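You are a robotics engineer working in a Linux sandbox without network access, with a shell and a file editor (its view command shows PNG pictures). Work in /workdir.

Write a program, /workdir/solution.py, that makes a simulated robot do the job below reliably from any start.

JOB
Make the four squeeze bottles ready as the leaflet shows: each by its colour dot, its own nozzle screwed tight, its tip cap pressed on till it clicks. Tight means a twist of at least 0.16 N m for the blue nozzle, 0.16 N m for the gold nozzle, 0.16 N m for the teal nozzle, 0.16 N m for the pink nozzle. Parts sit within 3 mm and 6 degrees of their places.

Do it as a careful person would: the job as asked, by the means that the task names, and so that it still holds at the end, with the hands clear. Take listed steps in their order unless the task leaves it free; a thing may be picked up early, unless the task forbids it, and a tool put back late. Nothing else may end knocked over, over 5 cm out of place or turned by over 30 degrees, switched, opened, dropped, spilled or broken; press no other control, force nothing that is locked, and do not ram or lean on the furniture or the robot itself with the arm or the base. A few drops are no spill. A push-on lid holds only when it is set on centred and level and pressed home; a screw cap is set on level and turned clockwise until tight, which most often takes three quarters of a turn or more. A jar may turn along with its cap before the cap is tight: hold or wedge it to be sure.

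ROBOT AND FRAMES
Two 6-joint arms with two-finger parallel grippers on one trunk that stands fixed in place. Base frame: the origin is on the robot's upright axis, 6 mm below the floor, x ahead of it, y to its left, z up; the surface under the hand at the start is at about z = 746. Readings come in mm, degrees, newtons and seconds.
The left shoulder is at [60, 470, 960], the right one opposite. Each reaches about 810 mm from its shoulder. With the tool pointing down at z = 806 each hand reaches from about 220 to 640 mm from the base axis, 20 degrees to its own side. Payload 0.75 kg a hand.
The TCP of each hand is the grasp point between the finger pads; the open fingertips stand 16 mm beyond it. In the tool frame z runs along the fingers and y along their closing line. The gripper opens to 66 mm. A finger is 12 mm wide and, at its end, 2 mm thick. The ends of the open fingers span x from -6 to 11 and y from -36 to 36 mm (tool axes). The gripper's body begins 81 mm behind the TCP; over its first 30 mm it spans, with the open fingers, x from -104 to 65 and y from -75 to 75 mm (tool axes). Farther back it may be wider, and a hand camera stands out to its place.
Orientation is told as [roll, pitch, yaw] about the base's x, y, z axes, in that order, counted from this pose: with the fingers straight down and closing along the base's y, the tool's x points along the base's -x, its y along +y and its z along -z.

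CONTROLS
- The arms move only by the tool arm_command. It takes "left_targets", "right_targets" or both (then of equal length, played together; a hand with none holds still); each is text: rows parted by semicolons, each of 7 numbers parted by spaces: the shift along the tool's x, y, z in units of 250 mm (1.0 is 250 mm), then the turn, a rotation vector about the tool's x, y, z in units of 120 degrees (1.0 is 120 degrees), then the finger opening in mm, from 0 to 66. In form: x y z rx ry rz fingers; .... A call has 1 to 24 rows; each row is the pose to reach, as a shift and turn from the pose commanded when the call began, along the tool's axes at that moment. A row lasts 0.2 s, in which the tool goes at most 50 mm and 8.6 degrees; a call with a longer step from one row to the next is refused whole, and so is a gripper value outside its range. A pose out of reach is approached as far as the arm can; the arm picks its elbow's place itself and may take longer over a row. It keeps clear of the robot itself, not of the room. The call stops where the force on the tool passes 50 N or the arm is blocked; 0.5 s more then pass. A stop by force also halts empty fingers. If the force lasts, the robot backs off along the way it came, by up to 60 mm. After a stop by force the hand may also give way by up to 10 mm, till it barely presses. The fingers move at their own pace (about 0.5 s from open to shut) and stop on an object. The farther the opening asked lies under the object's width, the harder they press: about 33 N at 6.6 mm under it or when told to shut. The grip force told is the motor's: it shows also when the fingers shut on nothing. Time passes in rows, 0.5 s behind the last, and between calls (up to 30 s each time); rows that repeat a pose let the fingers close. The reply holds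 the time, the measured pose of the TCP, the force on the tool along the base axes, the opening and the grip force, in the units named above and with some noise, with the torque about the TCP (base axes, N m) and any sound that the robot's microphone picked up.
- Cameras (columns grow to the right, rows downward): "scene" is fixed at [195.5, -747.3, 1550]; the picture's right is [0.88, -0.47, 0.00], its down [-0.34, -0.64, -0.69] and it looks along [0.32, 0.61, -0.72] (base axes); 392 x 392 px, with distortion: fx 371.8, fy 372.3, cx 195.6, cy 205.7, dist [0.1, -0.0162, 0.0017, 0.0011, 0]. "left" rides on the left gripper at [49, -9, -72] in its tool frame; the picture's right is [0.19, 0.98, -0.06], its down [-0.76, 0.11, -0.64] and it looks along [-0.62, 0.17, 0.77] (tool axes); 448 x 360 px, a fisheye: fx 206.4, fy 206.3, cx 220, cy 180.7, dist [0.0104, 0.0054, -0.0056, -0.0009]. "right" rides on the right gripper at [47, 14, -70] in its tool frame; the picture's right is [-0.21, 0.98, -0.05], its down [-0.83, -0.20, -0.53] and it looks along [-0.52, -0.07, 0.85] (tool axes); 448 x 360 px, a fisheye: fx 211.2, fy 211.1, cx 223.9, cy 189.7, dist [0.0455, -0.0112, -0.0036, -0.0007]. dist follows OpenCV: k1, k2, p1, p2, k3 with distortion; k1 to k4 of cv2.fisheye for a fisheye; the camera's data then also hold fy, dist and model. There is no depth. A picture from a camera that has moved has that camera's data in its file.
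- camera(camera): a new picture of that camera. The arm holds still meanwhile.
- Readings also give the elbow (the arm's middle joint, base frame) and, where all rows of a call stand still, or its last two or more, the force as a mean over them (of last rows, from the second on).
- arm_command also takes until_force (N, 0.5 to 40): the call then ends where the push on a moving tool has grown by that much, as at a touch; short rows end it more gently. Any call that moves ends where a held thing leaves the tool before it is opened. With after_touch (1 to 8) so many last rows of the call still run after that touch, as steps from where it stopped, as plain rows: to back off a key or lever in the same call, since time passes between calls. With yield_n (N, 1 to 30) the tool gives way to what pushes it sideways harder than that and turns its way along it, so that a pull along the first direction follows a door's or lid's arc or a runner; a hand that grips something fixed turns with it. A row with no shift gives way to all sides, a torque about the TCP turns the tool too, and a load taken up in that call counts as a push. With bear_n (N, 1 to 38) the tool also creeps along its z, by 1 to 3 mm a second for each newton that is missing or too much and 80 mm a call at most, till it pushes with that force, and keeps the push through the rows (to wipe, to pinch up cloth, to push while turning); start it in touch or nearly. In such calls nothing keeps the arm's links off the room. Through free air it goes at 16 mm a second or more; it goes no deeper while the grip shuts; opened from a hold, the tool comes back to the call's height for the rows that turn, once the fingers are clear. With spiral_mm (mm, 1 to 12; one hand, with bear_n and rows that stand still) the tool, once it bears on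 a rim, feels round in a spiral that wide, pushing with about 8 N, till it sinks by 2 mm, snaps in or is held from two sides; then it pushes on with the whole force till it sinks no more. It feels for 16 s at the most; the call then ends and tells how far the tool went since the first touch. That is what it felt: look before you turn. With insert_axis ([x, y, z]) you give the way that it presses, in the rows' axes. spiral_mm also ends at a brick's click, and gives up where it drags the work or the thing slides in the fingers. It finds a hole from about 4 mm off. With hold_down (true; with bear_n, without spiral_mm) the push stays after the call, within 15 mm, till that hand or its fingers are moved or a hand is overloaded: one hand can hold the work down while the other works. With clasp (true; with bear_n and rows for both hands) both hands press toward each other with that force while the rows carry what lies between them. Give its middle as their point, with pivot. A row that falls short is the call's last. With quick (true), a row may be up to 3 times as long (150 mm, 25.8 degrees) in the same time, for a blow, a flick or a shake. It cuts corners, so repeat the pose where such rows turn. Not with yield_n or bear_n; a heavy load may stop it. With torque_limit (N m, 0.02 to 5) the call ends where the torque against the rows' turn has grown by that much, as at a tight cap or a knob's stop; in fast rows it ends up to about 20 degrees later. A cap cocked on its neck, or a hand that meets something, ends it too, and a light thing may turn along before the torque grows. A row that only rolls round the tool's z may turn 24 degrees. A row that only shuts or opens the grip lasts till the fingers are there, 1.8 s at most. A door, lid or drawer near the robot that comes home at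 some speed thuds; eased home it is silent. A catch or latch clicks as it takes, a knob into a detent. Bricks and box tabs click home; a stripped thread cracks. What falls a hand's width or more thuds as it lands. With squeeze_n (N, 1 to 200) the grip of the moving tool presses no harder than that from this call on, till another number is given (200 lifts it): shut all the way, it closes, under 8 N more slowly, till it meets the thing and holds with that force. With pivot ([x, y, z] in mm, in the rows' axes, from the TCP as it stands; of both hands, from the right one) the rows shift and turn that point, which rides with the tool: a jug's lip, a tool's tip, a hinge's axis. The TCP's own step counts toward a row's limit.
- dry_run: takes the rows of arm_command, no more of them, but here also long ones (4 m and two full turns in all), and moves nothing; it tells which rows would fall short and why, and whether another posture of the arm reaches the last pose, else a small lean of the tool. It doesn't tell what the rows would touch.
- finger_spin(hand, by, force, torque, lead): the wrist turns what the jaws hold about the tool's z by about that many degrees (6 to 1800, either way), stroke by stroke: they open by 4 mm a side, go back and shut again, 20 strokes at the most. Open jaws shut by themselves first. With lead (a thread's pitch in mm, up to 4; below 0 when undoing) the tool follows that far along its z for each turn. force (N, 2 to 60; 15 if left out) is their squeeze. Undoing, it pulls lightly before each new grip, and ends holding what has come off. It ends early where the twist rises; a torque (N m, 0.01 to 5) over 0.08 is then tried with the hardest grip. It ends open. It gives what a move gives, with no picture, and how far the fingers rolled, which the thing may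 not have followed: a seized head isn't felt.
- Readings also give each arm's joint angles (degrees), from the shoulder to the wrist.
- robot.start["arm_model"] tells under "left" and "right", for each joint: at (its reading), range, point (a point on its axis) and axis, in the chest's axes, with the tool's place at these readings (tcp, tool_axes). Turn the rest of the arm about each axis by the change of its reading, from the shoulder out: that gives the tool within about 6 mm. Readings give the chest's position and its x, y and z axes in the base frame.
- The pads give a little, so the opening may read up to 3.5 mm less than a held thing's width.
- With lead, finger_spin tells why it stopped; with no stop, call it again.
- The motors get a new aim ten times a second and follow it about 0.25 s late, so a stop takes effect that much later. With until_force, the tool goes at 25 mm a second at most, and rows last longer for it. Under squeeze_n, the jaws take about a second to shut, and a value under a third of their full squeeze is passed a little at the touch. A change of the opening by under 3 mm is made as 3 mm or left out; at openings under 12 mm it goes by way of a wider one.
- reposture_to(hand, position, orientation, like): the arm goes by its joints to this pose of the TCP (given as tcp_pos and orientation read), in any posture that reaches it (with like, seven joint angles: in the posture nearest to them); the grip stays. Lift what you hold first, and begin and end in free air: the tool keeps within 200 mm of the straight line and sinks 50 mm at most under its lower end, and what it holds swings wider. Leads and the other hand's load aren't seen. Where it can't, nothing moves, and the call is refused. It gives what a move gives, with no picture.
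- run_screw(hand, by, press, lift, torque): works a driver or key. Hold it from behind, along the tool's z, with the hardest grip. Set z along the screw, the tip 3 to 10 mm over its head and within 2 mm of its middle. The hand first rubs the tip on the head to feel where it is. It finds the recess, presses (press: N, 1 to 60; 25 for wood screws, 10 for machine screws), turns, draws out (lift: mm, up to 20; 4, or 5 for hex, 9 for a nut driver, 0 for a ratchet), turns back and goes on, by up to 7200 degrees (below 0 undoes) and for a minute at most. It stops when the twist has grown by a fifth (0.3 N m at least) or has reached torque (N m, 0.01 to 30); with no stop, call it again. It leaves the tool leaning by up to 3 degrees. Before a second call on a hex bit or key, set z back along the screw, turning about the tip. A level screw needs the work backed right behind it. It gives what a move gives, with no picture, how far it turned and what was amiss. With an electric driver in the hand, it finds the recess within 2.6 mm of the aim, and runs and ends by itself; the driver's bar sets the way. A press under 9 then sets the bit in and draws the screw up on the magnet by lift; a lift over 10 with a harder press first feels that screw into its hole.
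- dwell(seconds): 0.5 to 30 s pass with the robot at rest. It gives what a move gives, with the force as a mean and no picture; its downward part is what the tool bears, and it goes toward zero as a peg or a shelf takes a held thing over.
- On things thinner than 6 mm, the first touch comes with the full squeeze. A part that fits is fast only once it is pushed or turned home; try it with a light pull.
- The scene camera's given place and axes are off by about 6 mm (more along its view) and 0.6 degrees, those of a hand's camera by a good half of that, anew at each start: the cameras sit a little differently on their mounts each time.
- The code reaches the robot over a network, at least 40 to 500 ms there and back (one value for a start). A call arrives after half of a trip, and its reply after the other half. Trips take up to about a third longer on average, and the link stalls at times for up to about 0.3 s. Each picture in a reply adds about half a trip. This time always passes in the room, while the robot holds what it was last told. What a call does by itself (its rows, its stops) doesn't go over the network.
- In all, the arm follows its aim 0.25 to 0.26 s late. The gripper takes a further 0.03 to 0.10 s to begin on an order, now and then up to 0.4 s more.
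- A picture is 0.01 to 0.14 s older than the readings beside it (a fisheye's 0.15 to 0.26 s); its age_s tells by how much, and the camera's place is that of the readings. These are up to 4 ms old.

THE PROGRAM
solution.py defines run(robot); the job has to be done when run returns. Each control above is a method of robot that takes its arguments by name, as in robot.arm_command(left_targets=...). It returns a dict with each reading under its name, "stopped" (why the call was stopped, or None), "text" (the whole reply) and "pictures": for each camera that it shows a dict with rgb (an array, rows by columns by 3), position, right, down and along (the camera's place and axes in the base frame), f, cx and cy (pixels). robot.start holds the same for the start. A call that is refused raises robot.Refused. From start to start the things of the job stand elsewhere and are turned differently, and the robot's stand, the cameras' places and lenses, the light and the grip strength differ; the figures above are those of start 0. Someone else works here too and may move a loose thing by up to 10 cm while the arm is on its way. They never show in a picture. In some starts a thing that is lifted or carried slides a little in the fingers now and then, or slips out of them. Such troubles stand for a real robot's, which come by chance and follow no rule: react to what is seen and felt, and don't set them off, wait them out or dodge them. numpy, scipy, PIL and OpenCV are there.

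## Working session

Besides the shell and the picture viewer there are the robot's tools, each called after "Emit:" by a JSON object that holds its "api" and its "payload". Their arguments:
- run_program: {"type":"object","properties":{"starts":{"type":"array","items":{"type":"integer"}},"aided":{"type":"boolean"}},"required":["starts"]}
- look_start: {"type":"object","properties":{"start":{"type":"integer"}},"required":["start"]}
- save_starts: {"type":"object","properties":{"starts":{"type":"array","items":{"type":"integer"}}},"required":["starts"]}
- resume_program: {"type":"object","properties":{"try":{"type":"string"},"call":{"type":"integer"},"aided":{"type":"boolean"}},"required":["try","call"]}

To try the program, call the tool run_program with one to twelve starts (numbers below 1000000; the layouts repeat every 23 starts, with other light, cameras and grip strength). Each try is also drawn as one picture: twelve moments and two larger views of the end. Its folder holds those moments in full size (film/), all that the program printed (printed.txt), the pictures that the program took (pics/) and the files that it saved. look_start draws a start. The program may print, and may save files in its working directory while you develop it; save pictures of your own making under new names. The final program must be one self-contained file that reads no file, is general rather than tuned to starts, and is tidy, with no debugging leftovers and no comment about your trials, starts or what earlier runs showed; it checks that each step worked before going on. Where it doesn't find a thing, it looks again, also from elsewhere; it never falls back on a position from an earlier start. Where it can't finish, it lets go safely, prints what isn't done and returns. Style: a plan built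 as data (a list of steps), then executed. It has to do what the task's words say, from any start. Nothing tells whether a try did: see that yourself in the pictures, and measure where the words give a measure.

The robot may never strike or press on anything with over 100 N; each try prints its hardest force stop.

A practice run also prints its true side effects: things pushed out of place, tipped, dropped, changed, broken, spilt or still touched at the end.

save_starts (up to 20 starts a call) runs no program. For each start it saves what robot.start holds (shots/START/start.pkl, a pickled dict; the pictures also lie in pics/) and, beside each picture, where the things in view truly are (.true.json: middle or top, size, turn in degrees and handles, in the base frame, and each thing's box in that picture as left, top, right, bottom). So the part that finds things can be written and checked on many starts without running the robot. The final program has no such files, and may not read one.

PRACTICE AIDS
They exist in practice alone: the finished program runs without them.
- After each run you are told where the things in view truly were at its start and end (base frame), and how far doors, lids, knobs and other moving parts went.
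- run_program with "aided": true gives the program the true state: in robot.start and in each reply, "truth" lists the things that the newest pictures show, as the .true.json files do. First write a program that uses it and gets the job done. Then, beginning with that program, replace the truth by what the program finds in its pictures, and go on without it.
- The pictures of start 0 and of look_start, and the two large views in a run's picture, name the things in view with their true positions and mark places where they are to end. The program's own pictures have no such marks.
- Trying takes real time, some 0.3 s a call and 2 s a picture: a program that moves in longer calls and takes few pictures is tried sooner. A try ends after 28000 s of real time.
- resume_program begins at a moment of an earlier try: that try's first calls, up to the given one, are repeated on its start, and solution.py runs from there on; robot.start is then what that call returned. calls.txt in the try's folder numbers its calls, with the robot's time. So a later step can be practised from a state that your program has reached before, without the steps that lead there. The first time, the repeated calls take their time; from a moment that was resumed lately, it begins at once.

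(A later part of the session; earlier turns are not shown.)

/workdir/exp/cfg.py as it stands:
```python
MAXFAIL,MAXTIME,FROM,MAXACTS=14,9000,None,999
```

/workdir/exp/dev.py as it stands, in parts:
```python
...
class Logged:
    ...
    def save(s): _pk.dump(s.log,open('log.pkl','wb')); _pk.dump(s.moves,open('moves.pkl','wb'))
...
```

```bash
cd /workdir && cat src/pb_plan.py src/p8_looking.py
```

```text
# ------------------------------------------------------------------------------------------------
# The plan
# ------------------------------------------------------------------------------------------------

ROUNDS, ATTEMPTS = 3, 3


@dataclass
class Step:
    wording: str
    part: Part
    actions: tuple       # methods of the worker, each of which checks its own result
    after: object        # the step that this one builds on, if any
    done: bool = False


def make_plan(scene):
    """The leaflet's three stages, each a list of steps that begins with the pocket hardest to reach."""
    def reach(colour):
        return min(norm(place(scene.seat(scene.parts[Bottle, colour])) - arm.kinematics.shoulder) for arm in scene.arms)

    colours = sorted(COLOURS, key=reach, reverse=True)
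    stages = [[None] * len(colours)]
    for kind, wording, actions in ((Bottle, "stand the {} by its dot", (Worker.mount,)),
                                   (Nozzle, "screw the {} on tight", (Worker.mount, Worker.tighten)),
                                   (Cap, "press the {} on till it clicks", (Worker.mount, Worker.click))):
        parts = [scene.parts[kind, colour] for colour in colours]
        stages.append([Step(wording.format(part), part, actions, after) for part, after in zip(parts, stages[-1])])
    return stages[1:]


def attempt(robot, action, *arguments):
    """Tells whether the action went through. A pose or a fit that has no solution raises a ValueError."""
    try:
        action(*arguments)
    except (Setback, robot.Refused, ValueError) as trouble:
        print(f"Setback: {trouble}")
        return False
    return True


def carry_out(robot, worker, stage):
    """Tries each step a few times, and comes back to it after the others, which may have been in its way."""
    for step in ROUNDS * stage:
        for _ in range(ATTEMPTS):
            if not step.done and (step.after is None or step.after.done):
                step.done = all(attempt(robot, action, worker, step.part) for action in step.actions)
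                if not step.done:
                    any(attempt(robot, worker.recover) for _ in range(ATTEMPTS))


def run(robot):
    worker = Worker(robot)
    if any(attempt(robot, worker.survey) for _ in range(ATTEMPTS)):
        plan = make_plan(worker.scene)
        for stage in plan:
            carry_out(robot, worker, stage)
        left = [step.wording for stage in plan for step in stage if not step.done]
    else:
        left = ["the whole job"]
    attempt(robot, worker.park)
    print("Not done: " + "; ".join(left) if left else "All four bottles are ready.")
# ------------------------------------------------------------------------------------------------
# Getting about and looking
# ------------------------------------------------------------------------------------------------

class Scout:
    """Takes the hands safely to where they are wanted, and keeps the scene up to date through their cameras."""

    def __init__(self, robot):
        self.arms = [Arm(robot, side) for side in HANDS]
        self.scene = Scene(self.arms)

    def route(self, arm, goal):
        """Joint waypoints to the goal, raised at either end and drawn in on the way as far as it takes to stay clear."""
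        start, best = arm.joints, (-np.inf, None)
        raised = np.array([[0, -lift, 0, 0, 0, 0] for lift in (0, 6, 12, 20, 32, 48)])
        drawn_in = [np.r_[(start[0] + goal[0]) / 2 - arm.outward * inward, arm.home[1:]] for inward in (0, 12, 25)]
        ways = [[start + raised[a], goal + raised[b], goal] for a, b in sorted(itertools.product(range(len(raised)), repeat=2), key=sum)]
        ways += [[start + lift, via, goal + lift, goal] for via in drawn_in for lift in raised]
        for way in ways:
            path = np.vstack([np.linspace(a, b, int(joint_travel(a, b) / 1.5) + 2) for a, b in zip([start] + way, way)])
            room = self.scene.clearance(arm, path, arm.opening, laden=True, other_parked=False)
            needed = np.minimum(np.minimum(room[0] + joint_travel(path, start), room[-1] + joint_travel(path, goal)) - 2, 25)
            margin = min((room - needed).min(), joint_room(path).min() - min(joint_room(path[[0, -1]]).min(), 0) + 3)
            if margin >= 0:
                return way
            if room.min() > min(room[0] - 2, room[-1] - 2, 0) and margin > max(best[0], -25):
                best = (margin, way)
        if best[1] is None:
            raise NoWay(f"there is no clear way for the {arm.side} arm")
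        return best[1]

    def go(self, arm, goal):
        """Takes one arm to the joints, after parking the other."""
        for other in self.arms:
            if other is not arm and joint_travel(other.joints, other.home) > 5:
                other.swing(self.route(other, other.home))
        arm.swing(self.route(arm, goal))

    def look_from(self, arm, q):
        """A list of the one picture from the joints; empty if there is no clear way there."""
        try:
            self.go(arm, q)
        except NoWay:
            return []
        return [arm.look()]

    def viewpoints(self, arm, points, distance, without):
        """Joints from which the camera has all the points in sight, with the camera's offset from them for each."""
        spot, sample_view = points.mean(0), View(arm.picture, arm.kinematics, arm.joints, arm.opening)
        azimuth, tilt, roll, away = grid(range(0, 360, 30), (8, 22, 36, 50, 62), range(0, 360, 45), distance * np.array([1, 1.35, 1.9])).T
        poses = arm.facing(spot, away, tool_axes(azimuth, tilt, roll))
        q = arm.kinematics.joints_for(poses)
        good = (joint_room(q) > 4) & sample_view.sees(carry(sample_view.tool @ inverse(poses), points)).all(1)
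        q, offsets = q[good], place(poses[good] @ arm.kinematics.true_mount()) - spot
        sight = spot + np.linspace(0.1, 1, 14)[:, None, None] * offsets
        good = np.min([block.distance(sight) for block in self.scene.blocks(without)], (0, 1)) > 6
        good &= self.scene.clearance(arm, q, arm.opening, laden=True) > 20
        return q[good], offsets[good]

    def overview(self, arm, offset=0):
        """Pictures from high up of all of the table that the arm gets over."""
        views = []
        for x, y in [(300, 560), (480, 560), (660, 560), (660, 380), (480, 380), (280, 380), (280, 190), (480, 190),
                     (660, 190), (620, 0), (520, -130), (450, 0), (290, 0)]:
            spot = np.array([x + offset, (y + offset) * arm.outward, self.scene.table])
            rotations = tool_axes(heading(spot - arm.kinematics.shoulder), np.arange(-6, 66, 3))
            q = arm.kinematics.joints_for(np.concatenate([arm.facing(spot, away, rotations) for away in (290, 360, 430)]))
            q = q[joint_room(q) > 8]
            q = q[self.scene.clearance(arm, q, arm.opening) > 30]
            if len(q):
                views += self.look_from(arm, q[0])
        return views

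    def look_ahead(self, arm):
        """Pairs of pictures of the far side of the table."""
        views = []
        for y in (300, 240, 180, 120):
            views += self.look_from(arm, arm.kinematics.joints_for(frame([450, y * arm.outward, 1000], tool_axes(-35 * arm.outward, 56))))
        return views

    def sight_holder(self, views):
        holder = self.scene.holder
        for view in views:
            view.locate()
            fit = search_holder(view, holder.shape, holder.table + holder.shape.height)
            if fit:
                holder.add(view, fit)

    def calibrate(self, arm, count=8):
        """Looks at the holder in postures that differ as much as can be."""
        holder, views = self.scene.holder, []
        q, offsets = self.viewpoints(arm, carry(holder.pose, holder.shape.half * grid(np.linspace(-1, 1, 7), [-1, 1], [0])), 220, [holder])
        novelty = np.full(len(q), 200.0)
        chosen = []
        while len(chosen) < min(count, len(q)):
            chosen.append(q[np.argmax(novelty / norm(offsets))])
            novelty = np.minimum(novelty, norm((q - chosen[-1]) * [2, 1, 1, 1, 1, 0.5]))
        while chosen:
            newest = self.look_from(arm, chosen.pop(joint_travel(np.array(chosen), arm.joints).argmin()))
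            self.sight_holder(newest)
            views += newest
        return views

    def place_leaflet(self, series):
        points = []
        for views in series:
            for view in views:
                view.locate()
            points += [stereo_points(*pair) for pair in zip(views, views[1:])]
        self.scene.leaflet = find_leaflet(np.vstack(points), self.scene.table)

    def survey(self):
        """Calibrates both arms and finds the holder, the leaflet, the boards and the parts."""
        scene, ahead, views = self.scene, [], []
        for arm in self.arms:
            ahead.append(self.look_ahead(arm))
            views += self.overview(arm)
        self.sight_holder(sum(ahead, views))
        if scene.holder.pose is None:
            raise Setback("the holder is not to be seen")
        self.place_leaflet(ahead)
        for arm in self.arms[::-1]:
            views += self.calibrate(arm)
            self.place_leaflet(ahead)
        if not scene.holder.well_seen:
            raise Setback("the holder has not been seen often enough to calibrate the arms")
        for view in views:
            view.locate()
        scene.read_dots(views)
        scene.parts = {(kind, colour): kind(colour, scene.holder.shape.scale) for kind in KINDS for colour in COLOURS}
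        for part in 2 * list(scene.parts.values()):
            scene.search(part, views)
        for arm in self.arms:
            missing = [part for part in scene.parts.values() if part.pose is None]
            views += self.overview(arm, 70) if missing else []
            for part in missing:
                scene.search(part, views)
        scene.map_ground(views)

    def close_views(self, arm, points, distance, without, count=3, slant=0):
        """Pictures of the points from well apart directions, if possible that far off the vertical."""
        q, offsets = self.viewpoints(arm, points, distance, without)
        merit = 3 * np.minimum(np.degrees(np.arccos(unit(offsets)[:, 2])) - slant, 0) - 45 * norm(offsets) / distance
        views, apart = [], np.full(len(q), 55.0)
        for _ in range(min(count + 4, len(q))):
            if len(views) < count:
                chosen = np.argmax(merit + apart - joint_travel(q, arm.joints) / 5)
                views += self.look_from(arm, q[chosen])
                apart = np.minimum(apart, np.degrees(norm(unit(offsets) - unit(offsets[chosen]))))
                merit[chosen] = -np.inf
        return views

    def free_arms(self, spot):
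        """The arms that hold nothing, the nearest to the spot first."""
        return sorted((arm for arm in self.arms if not arm.load), key=lambda arm: norm(arm.kinematics.shoulder - spot))

    def look_around(self, spot, without):
        """Ever more views: from round the spot, then of the whole table."""
        arms = self.free_arms(spot)
        views = self.close_views(arms[0], spot + grid([-45, 45], [-45, 45], [0]), 260, without, 4)
        yield views
        for arm in arms:
            views = views + self.overview(arm)
            yield views

    def find_holder(self):
        scene = self.scene
        for views in self.look_around(place(scene.holder.pose), [scene.holder, *(part for part in scene.parts.values() if part.seated)]):
            views = sorted(views, key=lambda view: norm(place(view.pose) - place(scene.holder.pose)))[:6]
            if views and any(scene.track_holder(views, 8, guess).sure for guess in scene.holder_leads(views)):
                return
        raise Setback("the holder is not to be seen")

    def find(self, part, spot):
        """Looks for a loose part whose place is not known."""
        part.pose = None
        if not any(self.scene.search(part, views) for views in self.look_around(spot, [self.scene.holder, *self.scene.stack(part.colour)])):
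            raise Setback(f"the {part} is not to be seen")

    def inspect(self, part):
        """Has a close look at the part and its neighbours, and follows those that have been moved."""
        for _ in range(3):
            spot = place(part.pose)
            views = self.close_views(self.free_arms(spot)[0], carry(part.pose, part.shape.corners[::5]), 90 + 1.1 * (part.top - part.foot), [part])
            if not self.scene.search(part, views, lambda other: norm(other - spot) < 180):
                self.find(part, spot)
            elif norm(place(part.pose) - spot) < 20:
                break
        for other in self.scene.strayed(views):
            self.find(other, place(other.pose))

    def review(self, arm, part):
        """Looks whether the part is on its seat."""
        scene = self.scene
        for again in (False, True):
            if again:
                part.seated = False
                self.find_holder()
            part.pose, part.seated = scene.seat(part), True
            points = place(part.pose) + grid([-20, 20], [-20, 20], [scene.holder.pose[2, 3] + 30 - part.pose[2, 3], part.top])
            views = self.close_views(arm, points, 150, [scene.holder, *scene.stack(part.colour)], 2, 30)
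            if not views:
                raise Setback(f"there is no way to see the {part}'s place")
            if scene.track_holder(views, 3).sure:
                break
        fit = fit_shape(scene.solid([part], part.pose), part.pose, views, [1, 1, 2, 0.1, 0.1, 1], (6, 4, 2, 1.5))
        if fit.quality < 0.3 or norm(gap(fit.pose, part.pose)[:2]) > 4:
            part.pose, part.seated = None, False
        return part.seated
```

```bash
cd /workdir && wc -l runs/056_start236/calls.txt && head -5 runs/056_start236/calls.txt | cut -c1-300 && ls runs/056_start236/pics | grep png | sed 's/.png//' | sort -n | tr '\n' ' '
```

```text
4373 runs/056_start236/calls.txt
1 0.8 s reposture_to
2 3.2 s arm_command
3 4.3 s dwell
4 5.2 s reposture_to
5 10.3 s arm_command
```

View /workdir/runs/056_start236/film.png

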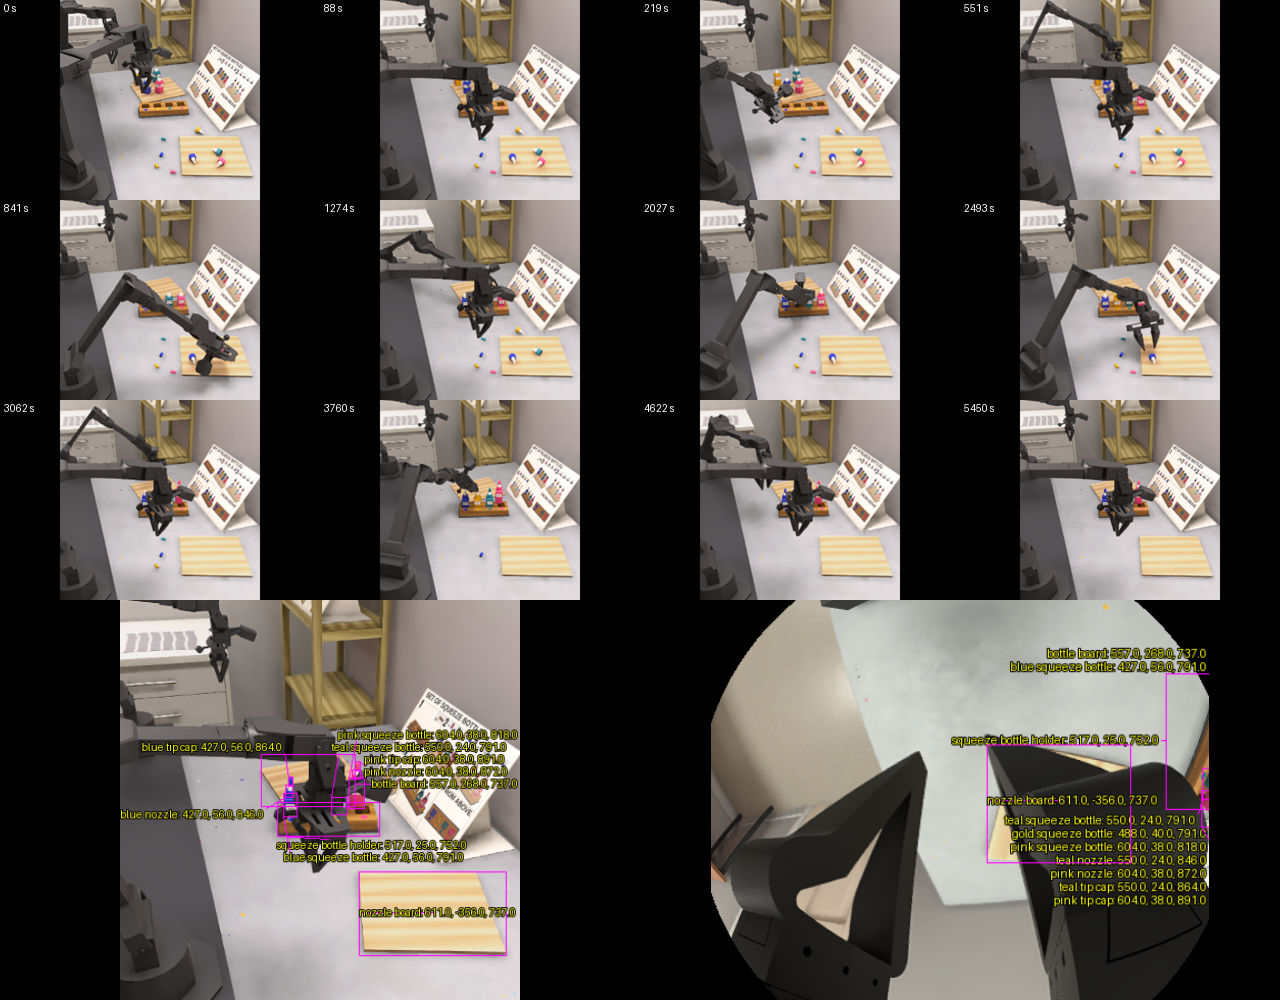

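```bash
cd /workdir && python3 - <<'E'
from PIL import Image, ImageDraw
names="2438_right 2465_right 2471_right 2475_right 2485_left 2530_left 2538_left 2542_left 2546_left".split()
W=Image.new("RGB",(448*3,360*3))
for i,n in enumerate(names):
    im=Image.open(f"runs/056_start236/pics/{n}.png").convert("RGB"); ImageDraw.Draw(im).text((5,5),n,fill=(255,255,0)); W.paste(im,(448*(i%3),360*(i//3)))
W.save("exp/m236.png")
E
cat runs/056_start236/pics/2485_left.json | head -50; cat src/p6_arm.py
```

```text
{"position": [587.4, 45.3, 1013.0], "right": [-0.1932, -0.9524, 0.2357], "down": [-0.9753, 0.1602, -0.152], "along": [0.107, -0.2593, -0.9599], "f": 201.9, "cx": 228.7, "cy": 183.2, "fy": 201.8, "dist": [0.0258, 0.01, -0.0046, -0.0014], "model": "fisheye", "age_s": 0.164}# ------------------------------------------------------------------------------------------------
# Moving an arm
# ------------------------------------------------------------------------------------------------

WIDE_OPEN = 66.0
LIGHT_GRIP, FULL_GRIP = 17, 200
JOINT_LOW = np.array([-110, -60, 30, -168, 12, -168])
JOINT_HIGH = np.array([110, 68, 165, 168, 122, 168])

# Balls (x, y, z, radius; tool axes) that cover the gripper's rail, camera, bracket, motor and wrist.
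GRIPPER_BALLS = np.vstack([grid([-15, 5], np.linspace(-65, 65, 10), [-87], [15]),
                           grid([25, 40, 55], [-13, 0, 13], [-83], [14]),
                           grid([-50, -66, -82, -98], [-10, 10], [-112], [19]),
                           grid([-50, -75, -95], [0], [-125], [24]),
                           grid([0], [0], [-125, -150, -175, -200], [40])])


def joint_room(q):
    """How far the joints are inside the range that is used, the bracket clear of the forearm; else negative."""
    forearm = -(about("y", q[..., 4]) @ about("z", q[..., 5]))[..., 2, :]
    bracket = np.degrees(np.arccos(forearm @ [-0.8, 0, 0.59])) - 28
    return np.nan_to_num(np.minimum(np.minimum(q - JOINT_LOW, JOINT_HIGH - q).min(-1), bracket), nan=-999)


def joint_travel(q, other):
    return norm((q - other) * [1, 1, 0.7, 0.5, 0.5, 0.3])


class Arm:
    """One arm. Each joint lags its aim by a sag and a dead band, which the aims sent make up for."""

    IDLE_BAND = np.array([0.17, 0.36, 0.34, 0.18, 0.21, 0.19])
    LOAD_BAND = np.array([0, 0.8, 0.08, 0, 0, 0])
    LOAD_SAG = np.array([0, 1.42, 0.36, 0.49, 0.13, 0])
    LEARNING_RATE = np.array([0.15, 0.2, 0.1, 0.06, 0.06, 0.06])
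    STIFFNESS = np.array([2.0, 4.6, 5.0, 1.0, 1.5, 0.2])     # N m per degree

    def __init__(self, robot, side):
        self.robot, self.side, self.reply = robot, side, robot.start
        model = robot.start["arm_model"][side]
        shoulder = np.add(robot.start["chest position"], model["point"][1])
        low, high = np.delete(model["range"], 2, 0).T     # the third of the listed joints is fixed
        self.stops = np.maximum(low + 0.5, JOINT_LOW - 10), high - 0.5
        self.picture = robot.start["pictures"][side]
        self.kinematics = Kinematics(shoulder, inverse(self.read_pose) @ camera_pose(self.picture))
        self.outward = np.sign(shoulder[1])
        self.aim = self.joints
        self.extra_sag, self.extra_band = np.zeros(6), np.zeros(6)
        self.asked_opening, self.sounds = WIDE_OPEN, ""
        self.home = self.kinematics.read_joints(frame([330, shoulder[1], 1020], tool_axes(0, 0)))
        self.load, self.grip = None, None      # the part in the hand, and its pose in the tool's frame

    def reading(self, name):
        return np.array(self.reply[f"{self.side}_{name}"], float)

    @property
    def read_pose(self):
        rotation = Rotation.from_euler("xyz", self.reading("orientation"), degrees=True).as_matrix()
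        return frame(self.reading("tcp_pos"), rotation @ about("y", 180))

    @property
    def joints(self):
        return self.kinematics.read_joints(self.read_pose)

    @property
    def pose(self):
        return self.kinematics.true_pose(self.joints)

    @property
    def opening(self):
        return float(self.reading("grip_width"))

    @property
    def clicked(self):
        return "snap" in self.sounds or "click" in self.sounds

    def height_over(self, target):
        return self.pose[2, 3] - target[2, 3]

    def look(self):
        reply = self.robot.camera(camera=self.side)
        self.picture = reply["pictures"][self.side]
        self.sounds += str(reply.get("heard") or "")
        return View(self.picture, self.kinematics, self.joints, self.opening)

    def balls(self, q, opening):
        """Centres and radii of balls that cover fingers, gripper and forearm, for each row of joints."""
        fingers = np.vstack([finger_rings(opening, side, FINGER_LEVELS).reshape(-1, 3) for side in (-1, 1)])
        forearm = carry(self.kinematics.links(q)[1], grid([0], [0], [-40, -80, -120, -160]))
        centres = np.concatenate([carry(self.kinematics.true_pose(q), np.vstack([fingers, GRIPPER_BALLS[:, :3]])), forearm], 1)
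        return centres, np.r_[np.zeros(len(fingers)), GRIPPER_BALLS[:, 3], np.full(4, 36)]

    def block(self, q):
        return Block(self.kinematics.true_pose(q) @ frame([-22, 0, -110]), np.array([92, 78, 130]))

    def facing(self, spot, distance, rotation):
        """The tool pose that has the spot in the open part of the camera's picture."""
        ahead = place(self.kinematics.true_mount()) + np.multiply.outer(distance, [-0.12, 0, 0.99])
        return frame(spot - (rotation @ ahead[..., None])[..., 0], rotation)

    def take_reply(self, reply):
        self.reply = reply
        self.sounds += str(reply.get("heard") or "")
        if reply["stopped"] or "out of reach" in reply["text"]:
            self.aim = self.joints
            raise Setback(reply["stopped"] or f"the {self.side} arm has fallen short")

    def between(self, waypoints, shift, angle):
        """Rows of joints from the first waypoint through the others, in which the tool takes steps up to that long."""
        rows = []
        for a, b in zip(waypoints, waypoints[1:]):
            poses = self.kinematics.read_pose(np.linspace(a, b, 21))
            change = gap(poses[1:], poses[:-1])
            rows.append(np.linspace(a, b, int(20 * max(norm(change[:, :3]).max() / shift, norm(change[:, 3:]).max() / angle)) + 2)[1:])
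        return np.vstack(rows)

    def play(self, aims, **options):
        """Goes through the aims in rows, which count from the last aim and end a millimetre or two astray."""
        aims = self.between([self.aim, *aims], 48, 8.3)
        for batch in np.split(aims, range(24, len(aims), 24)):
            steps = inverse(self.kinematics.read_pose(self.aim)) @ self.kinematics.read_pose(batch)
            rows = np.c_[place(steps) / 250, turn_vector(axes(steps)) / 120, np.full(len(steps), self.asked_opening)]
            targets = "; ".join(" ".join(f"{number:.6f}" for number in row) for row in rows)
            self.aim = batch[-1]
            self.take_reply(self.robot.arm_command(**{f"{self.side}_targets": targets}, **options))

    def aim_at(self, aim):
        """Gives the joints an aim near where they are, exactly."""
        aim = np.clip(aim, *self.stops)
        pose = self.kinematics.read_pose(aim)
        orientation = Rotation.from_matrix(axes(pose) @ about("y", 180)).as_euler("xyz", degrees=True)
        try:
            reply = self.robot.reposture_to(hand=self.side, position=place(pose).tolist(), orientation=orientation.tolist(),
                                            like=self.reading("joint angles").tolist())
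        except self.robot.Refused:
            return self.play([aim])
        self.aim = aim
        self.take_reply(reply)

    def aims_for(self, q, ways):
        """The aims that bring the joints to q, each coming from below (1), from above (-1) or standing there (0)."""
        loads = self.kinematics.loads(q)
        return q + ways * (self.IDLE_BAND + self.LOAD_BAND * np.abs(loads) + self.extra_band) - self.LOAD_SAG * loads - self.extra_sag

    def swing(self, waypoints):
        """Goes by the joints through the waypoints, slowing down at the end."""
        waypoints = np.vstack([self.joints, *waypoints])
        waypoints = waypoints[np.r_[True, True, joint_travel(waypoints[2:], waypoints[1:-1]) > 0]]
        path = np.vstack([self.joints, self.between(waypoints, *((30, 5) if self.load else (42, 7)))])
        path = np.insert(path, -1, (path[-2] + 2 * path[-1]) / 3, 0)
        aims = self.aims_for(path[1:], np.clip(np.diff(path, axis=0) / 0.06, -1, 1))
        for rows in np.array_split(np.arange(len(aims)), len(aims) // 23 + 1):
            self.ease_off()
            self.play(aims[rows])
            if norm(gap(self.read_pose, self.kinematics.read_pose(path[rows[-1] + 1])) / np.repeat([25, 6], 3)) > 1:
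                raise Setback(f"the {self.side} arm has left its way")
        self.rest()

    def rest(self):
        self.take_reply(self.robot.dwell(seconds=0.5))

    def levers(self):
        """How far the tool rises, in metres, for a radian of each joint."""
        return (self.kinematics.read_pose(self.joints + 0.01 * np.eye(6)) - self.read_pose)[:, 2, 3] / np.radians(10)

    def step(self, q, bearing):
        """A short, exact move, bearing down with that force; gives the way that each joint goes."""
        ways = np.clip((q - self.joints) / 0.04, -1, 1)
        self.aim_at(self.aims_for(q, ways) - bearing * self.levers() / self.STIFFNESS)
        return ways

    def trace(self, poses, leeway=0.7, bearing=0.0):
        """Follows closely spaced poses in steps, each as long as keeps the tool within the leeway of them."""
        path = self.kinematics.joints_for(poses)
        if joint_room(path).min() < -8 or np.abs(np.diff(np.vstack([self.joints, path]), axis=0)).max() > 40:
            raise Setback(f"the {self.side} arm cannot reach there")
        start = 0
        for end in range(2, len(poses)):
            straight = self.kinematics.true_pose(np.linspace(path[start], path[end], end - start + 1))
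            if norm(place(straight) - place(poses[start:end + 1])).max() > leeway:
                start = end - 1
                self.step(path[start], bearing)
        return self.step(path[-1], bearing)

    def slide(self, target, free=True):
        """Goes straight to the target and comes to rest. Through free air this also updates sag and dead band."""
        ways = self.trace(nudged(self.pose, np.linspace(0, 1, 13)[:, None] * gap(target, self.pose)))
        self.rest()
        if free:
            miss = self.LEARNING_RATE * np.clip(self.joints - self.kinematics.joints_for(target), -0.6, 0.6)
            self.extra_sag = np.clip(self.extra_sag + miss, -0.6, 0.6)
            self.extra_band = np.clip(self.extra_band - miss * ways, -0.9 * self.IDLE_BAND, 1.5 * self.IDLE_BAND)

    def settle(self, target, tolerance=0.6):
        """Homes in on the target."""
        for attempt in range(5):
            change = gap(target, self.pose)
            if norm(change[:3]) < tolerance + 0.15 * attempt and norm(change[3:]) < 1.0:
                return
            self.slide(target)

    def lower(self, target, contact):
        """Goes down on the target in steps, expecting to touch from that height on; gives the height reached."""
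        steps = np.arange(0, self.height_over(target), 4) if contact == np.inf else contact + np.array([7, 2.5, -0.5, -3.5, -7, -12, -20, -30])
        for height in np.unique(np.maximum(steps, 0))[::-1]:
            self.slide(shifted(target, height * UP), free=height > contact)
            if height < contact and self.height_over(target) > height + 2.5:
                break
        return self.height_over(target)

    def press(self, pushes, done):
        """Pushes down, with one force and sideways shift after the other, until done; then eases off."""
        line, levers, trim = self.pose, self.levers(), 0
        for force, shift in pushes:
            if done():
                break
            on_line = self.kinematics.joints_for(shifted(line, self.height_over(line) * UP + shift))
            trim += 0.7 * (on_line - self.joints)
            self.aim_at(self.aims_for(on_line, -np.clip(levers / 0.03, -1, 1)) + trim - force * levers / self.STIFFNESS)
            self.rest()
        self.ease_off()

    def ease_off(self):
        """Gives the arm the aim that just keeps it where it is."""
        self.aim_at(self.aims_for(self.joints, 0))

    def twist(self, samples=1):
        """The torque that the joints feel against a clockwise turn, their own friction included."""
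        readings = [self.reading("ft_torque")[2]]
        while len(readings) < samples:
            self.rest()
            readings.append(self.reading("ft_torque")[2])
        return np.mean(readings)

    def set_fingers(self, opening, squeeze=FULL_GRIP):
        self.asked_opening = opening
        self.play([self.aim] * 2, squeeze_n=squeeze)
```

View /workdir/exp/m236.png

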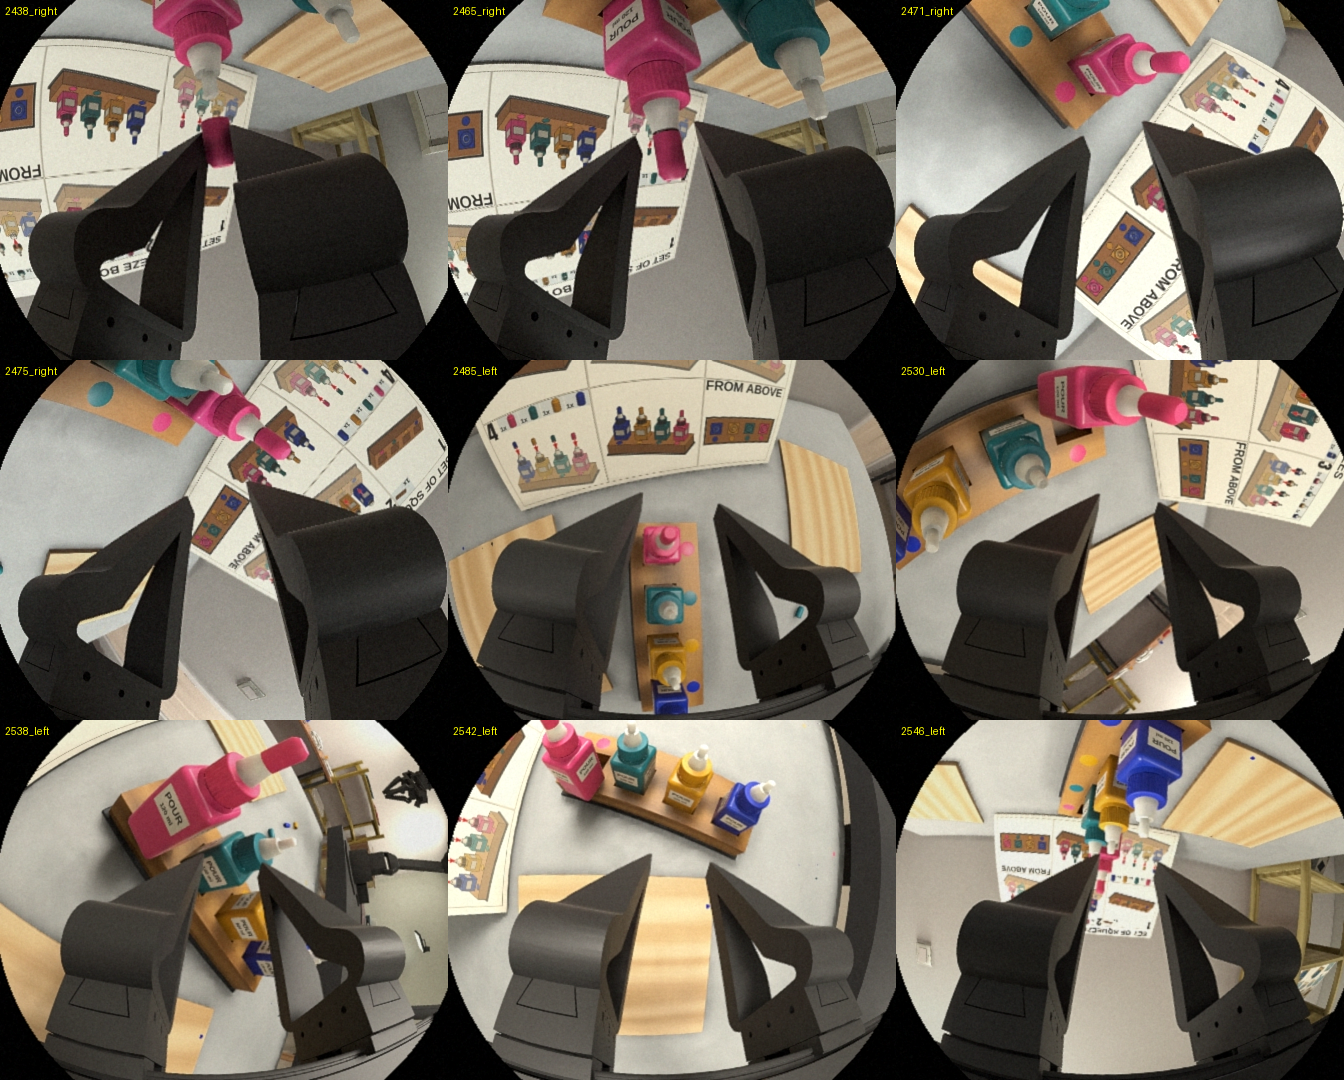

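```bash
cd /workdir && awk '$1>=2436 && $1<=2535' runs/056_start236/calls.txt | tr '\n' ';' ; echo; ls runs/056_start236/film; cat dev.sh build.sh; ls exp | tr '\n' ' '
```

```text
2436 2917.8 s dwell;2437 2918.7 s reposture_to;2438 2919.8 s dwell;2439 2920.7 s reposture_to;2440 2921.6 s reposture_to;2441 2922.7 s dwell;2442 2923.9 s arm_command;2443 2925.1 s arm_command;2444 2926.3 s arm_command;2445 2927.3 s reposture_to;2446 2928.4 s dwell;2447 2929.3 s reposture_to;2448 2933.1 s arm_command;2449 2934.2 s dwell;2450 2934.3 s camera;2451 2935.4 s reposture_to;2452 2939.2 s arm_command;2453 2940.0 s reposture_to;2454 2943.8 s arm_command;2455 2944.7 s reposture_to;2456 2948.5 s arm_command;2457 2949.6 s dwell;2458 2949.7 s camera;2459 2951.0 s reposture_to;2460 2953.6 s arm_command;2461 2954.8 s dwell;2462 2955.1 s camera;2463 2956.0 s reposture_to;2464 2961.3 s arm_command;2465 2962.4 s dwell;2466 2962.5 s camera;2467 2963.4 s reposture_to;2468 2967.2 s arm_command;2469 2968.3 s dwell;2470 2968.4 s camera;2471 2969.4 s reposture_to;2472 2973.6 s arm_command;2473 2974.4 s reposture_to;2474 2978.8 s arm_command;2475 2979.9 s dwell;2476 2980.0 s camera;2477 2981.6 s reposture_to;2478 2983.7 s arm_command;2479 2984.8 s dwell;2480 2984.9 s camera;2481 2985.9 s reposture_to;2482 2989.5 s arm_command;2483 2990.4 s reposture_to;2484 2994.0 s arm_command;2485 2995.1 s dwell;2486 2995.2 s camera;2487 2996.5 s reposture_to;2488 2998.5 s arm_command;2489 2999.6 s dwell;2490 2999.7 s camera;2491 3000.7 s reposture_to;2492 3005.3 s arm_command;2493 3006.4 s dwell;2494 3006.5 s camera;2495 3007.4 s reposture_to;2496 3012.0 s arm_command;2497 3012.8 s reposture_to;2498 3017.1 s arm_command;2499 3018.2 s dwell;2500 3018.3 s camera;2501 3019.2 s reposture_to;2502 3022.8 s arm_command;2503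 3023.9 s dwell;2504 3024.0 s camera;2505 3025.7 s reposture_to;2506 3028.7 s arm_command;2507 3029.8 s dwell;2508 3029.9 s camera;2509 3030.9 s reposture_to;2510 3034.1 s arm_command;2511 3035.0 s reposture_to;2512 3038.2 s arm_command;2513 3039.3 s dwell;2514 3039.4 s camera;2515 3040.7 s reposture_to;2516 3043.3 s arm_command;2517 3044.5 s dwell;2518 3044.6 s camera;2519 3045.5 s reposture_to;2520 3050.6 s arm_command;2521 3051.7 s dwell;2522 3051.8 s camera;2523 3052.7 s reposture_to;2524 3056.6 s arm_command;2525 3057.4 s reposture_to;2526 3061.0 s arm_command;2527 3062.1 s dwell;2528 3062.2 s camera;2529 3063.2 s reposture_to;2530 3067.4 s arm_command;2531 3068.5 s dwell;2532 3068.6 s camera;2533 3070.2 s reposture_to;2534 3072.2 s arm_command;2535 3073.3 s dwell;
00_0s.png
01_88s.png
02_219s.png
03_551s.png
04_841s.png
05_1274s.png
06_2027s.png
07_2493s.png
08_3062s.png
09_3760s.png
10_4622s.png
11_5450s.png
#!/bin/bash
# dev.sh [maxfail] [maxtime] [run call [maxacts]]: build with tracing
cd /workdir; echo "MAXFAIL,MAXTIME,FROM,MAXACTS=${1:-8},${2:-2400},$( [ -n "$3" ] && echo "('$3',$4)" || echo None),${5:-999}" > exp/cfg.py; ./build.sh exp/dev.py exp/hook.py exp/cfg.py
#!/bin/bash
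# build.sh [extra files appended after the program]
cd /workdir; cat src/p*.py "$@" > solution.py; python3 -m py_compile solution.py
NOTES.md O.pkl base.py cal.py cfg.py cg.py cg2.py cg3.py cg4.py chk050.py co.py col.pkl col.py cp.py cp2.py cp3.py cr.py cs.py cv.py dev.py e1.py e2.py e3.py e4.py e5.py ed.py err_006_start12.pkl err_006_start20.pkl err_006_start8.pkl hf.py hf2.py hm.py hook.py it.py jj.py l0.txt l1.txt lf.py lf2.py lf3.py lf4.py lf5.py lib.py m2.py m236.png mem.py mt.py mv.py nw.py nw2.py pf.py pr.py ps.py pv.py rl.py rp.py rt.py sa.py se.py so.py solution_050.py solution_056.py sv sv.py t1.py t10.py t11.py t12.py t13.py t14.py t15.py t16.py t17.py t18.py t19.py t2.py t20.py t21.py t22.py t23.py t24.py t25.py t26.py t27.py t28.py t29.py t3.py t30.py t31.py t4.py t5.py t6.py t7.py t8.py t9.py th.py tr.sh tt.py tw.py vis.py who.py x.py xr.py 
```

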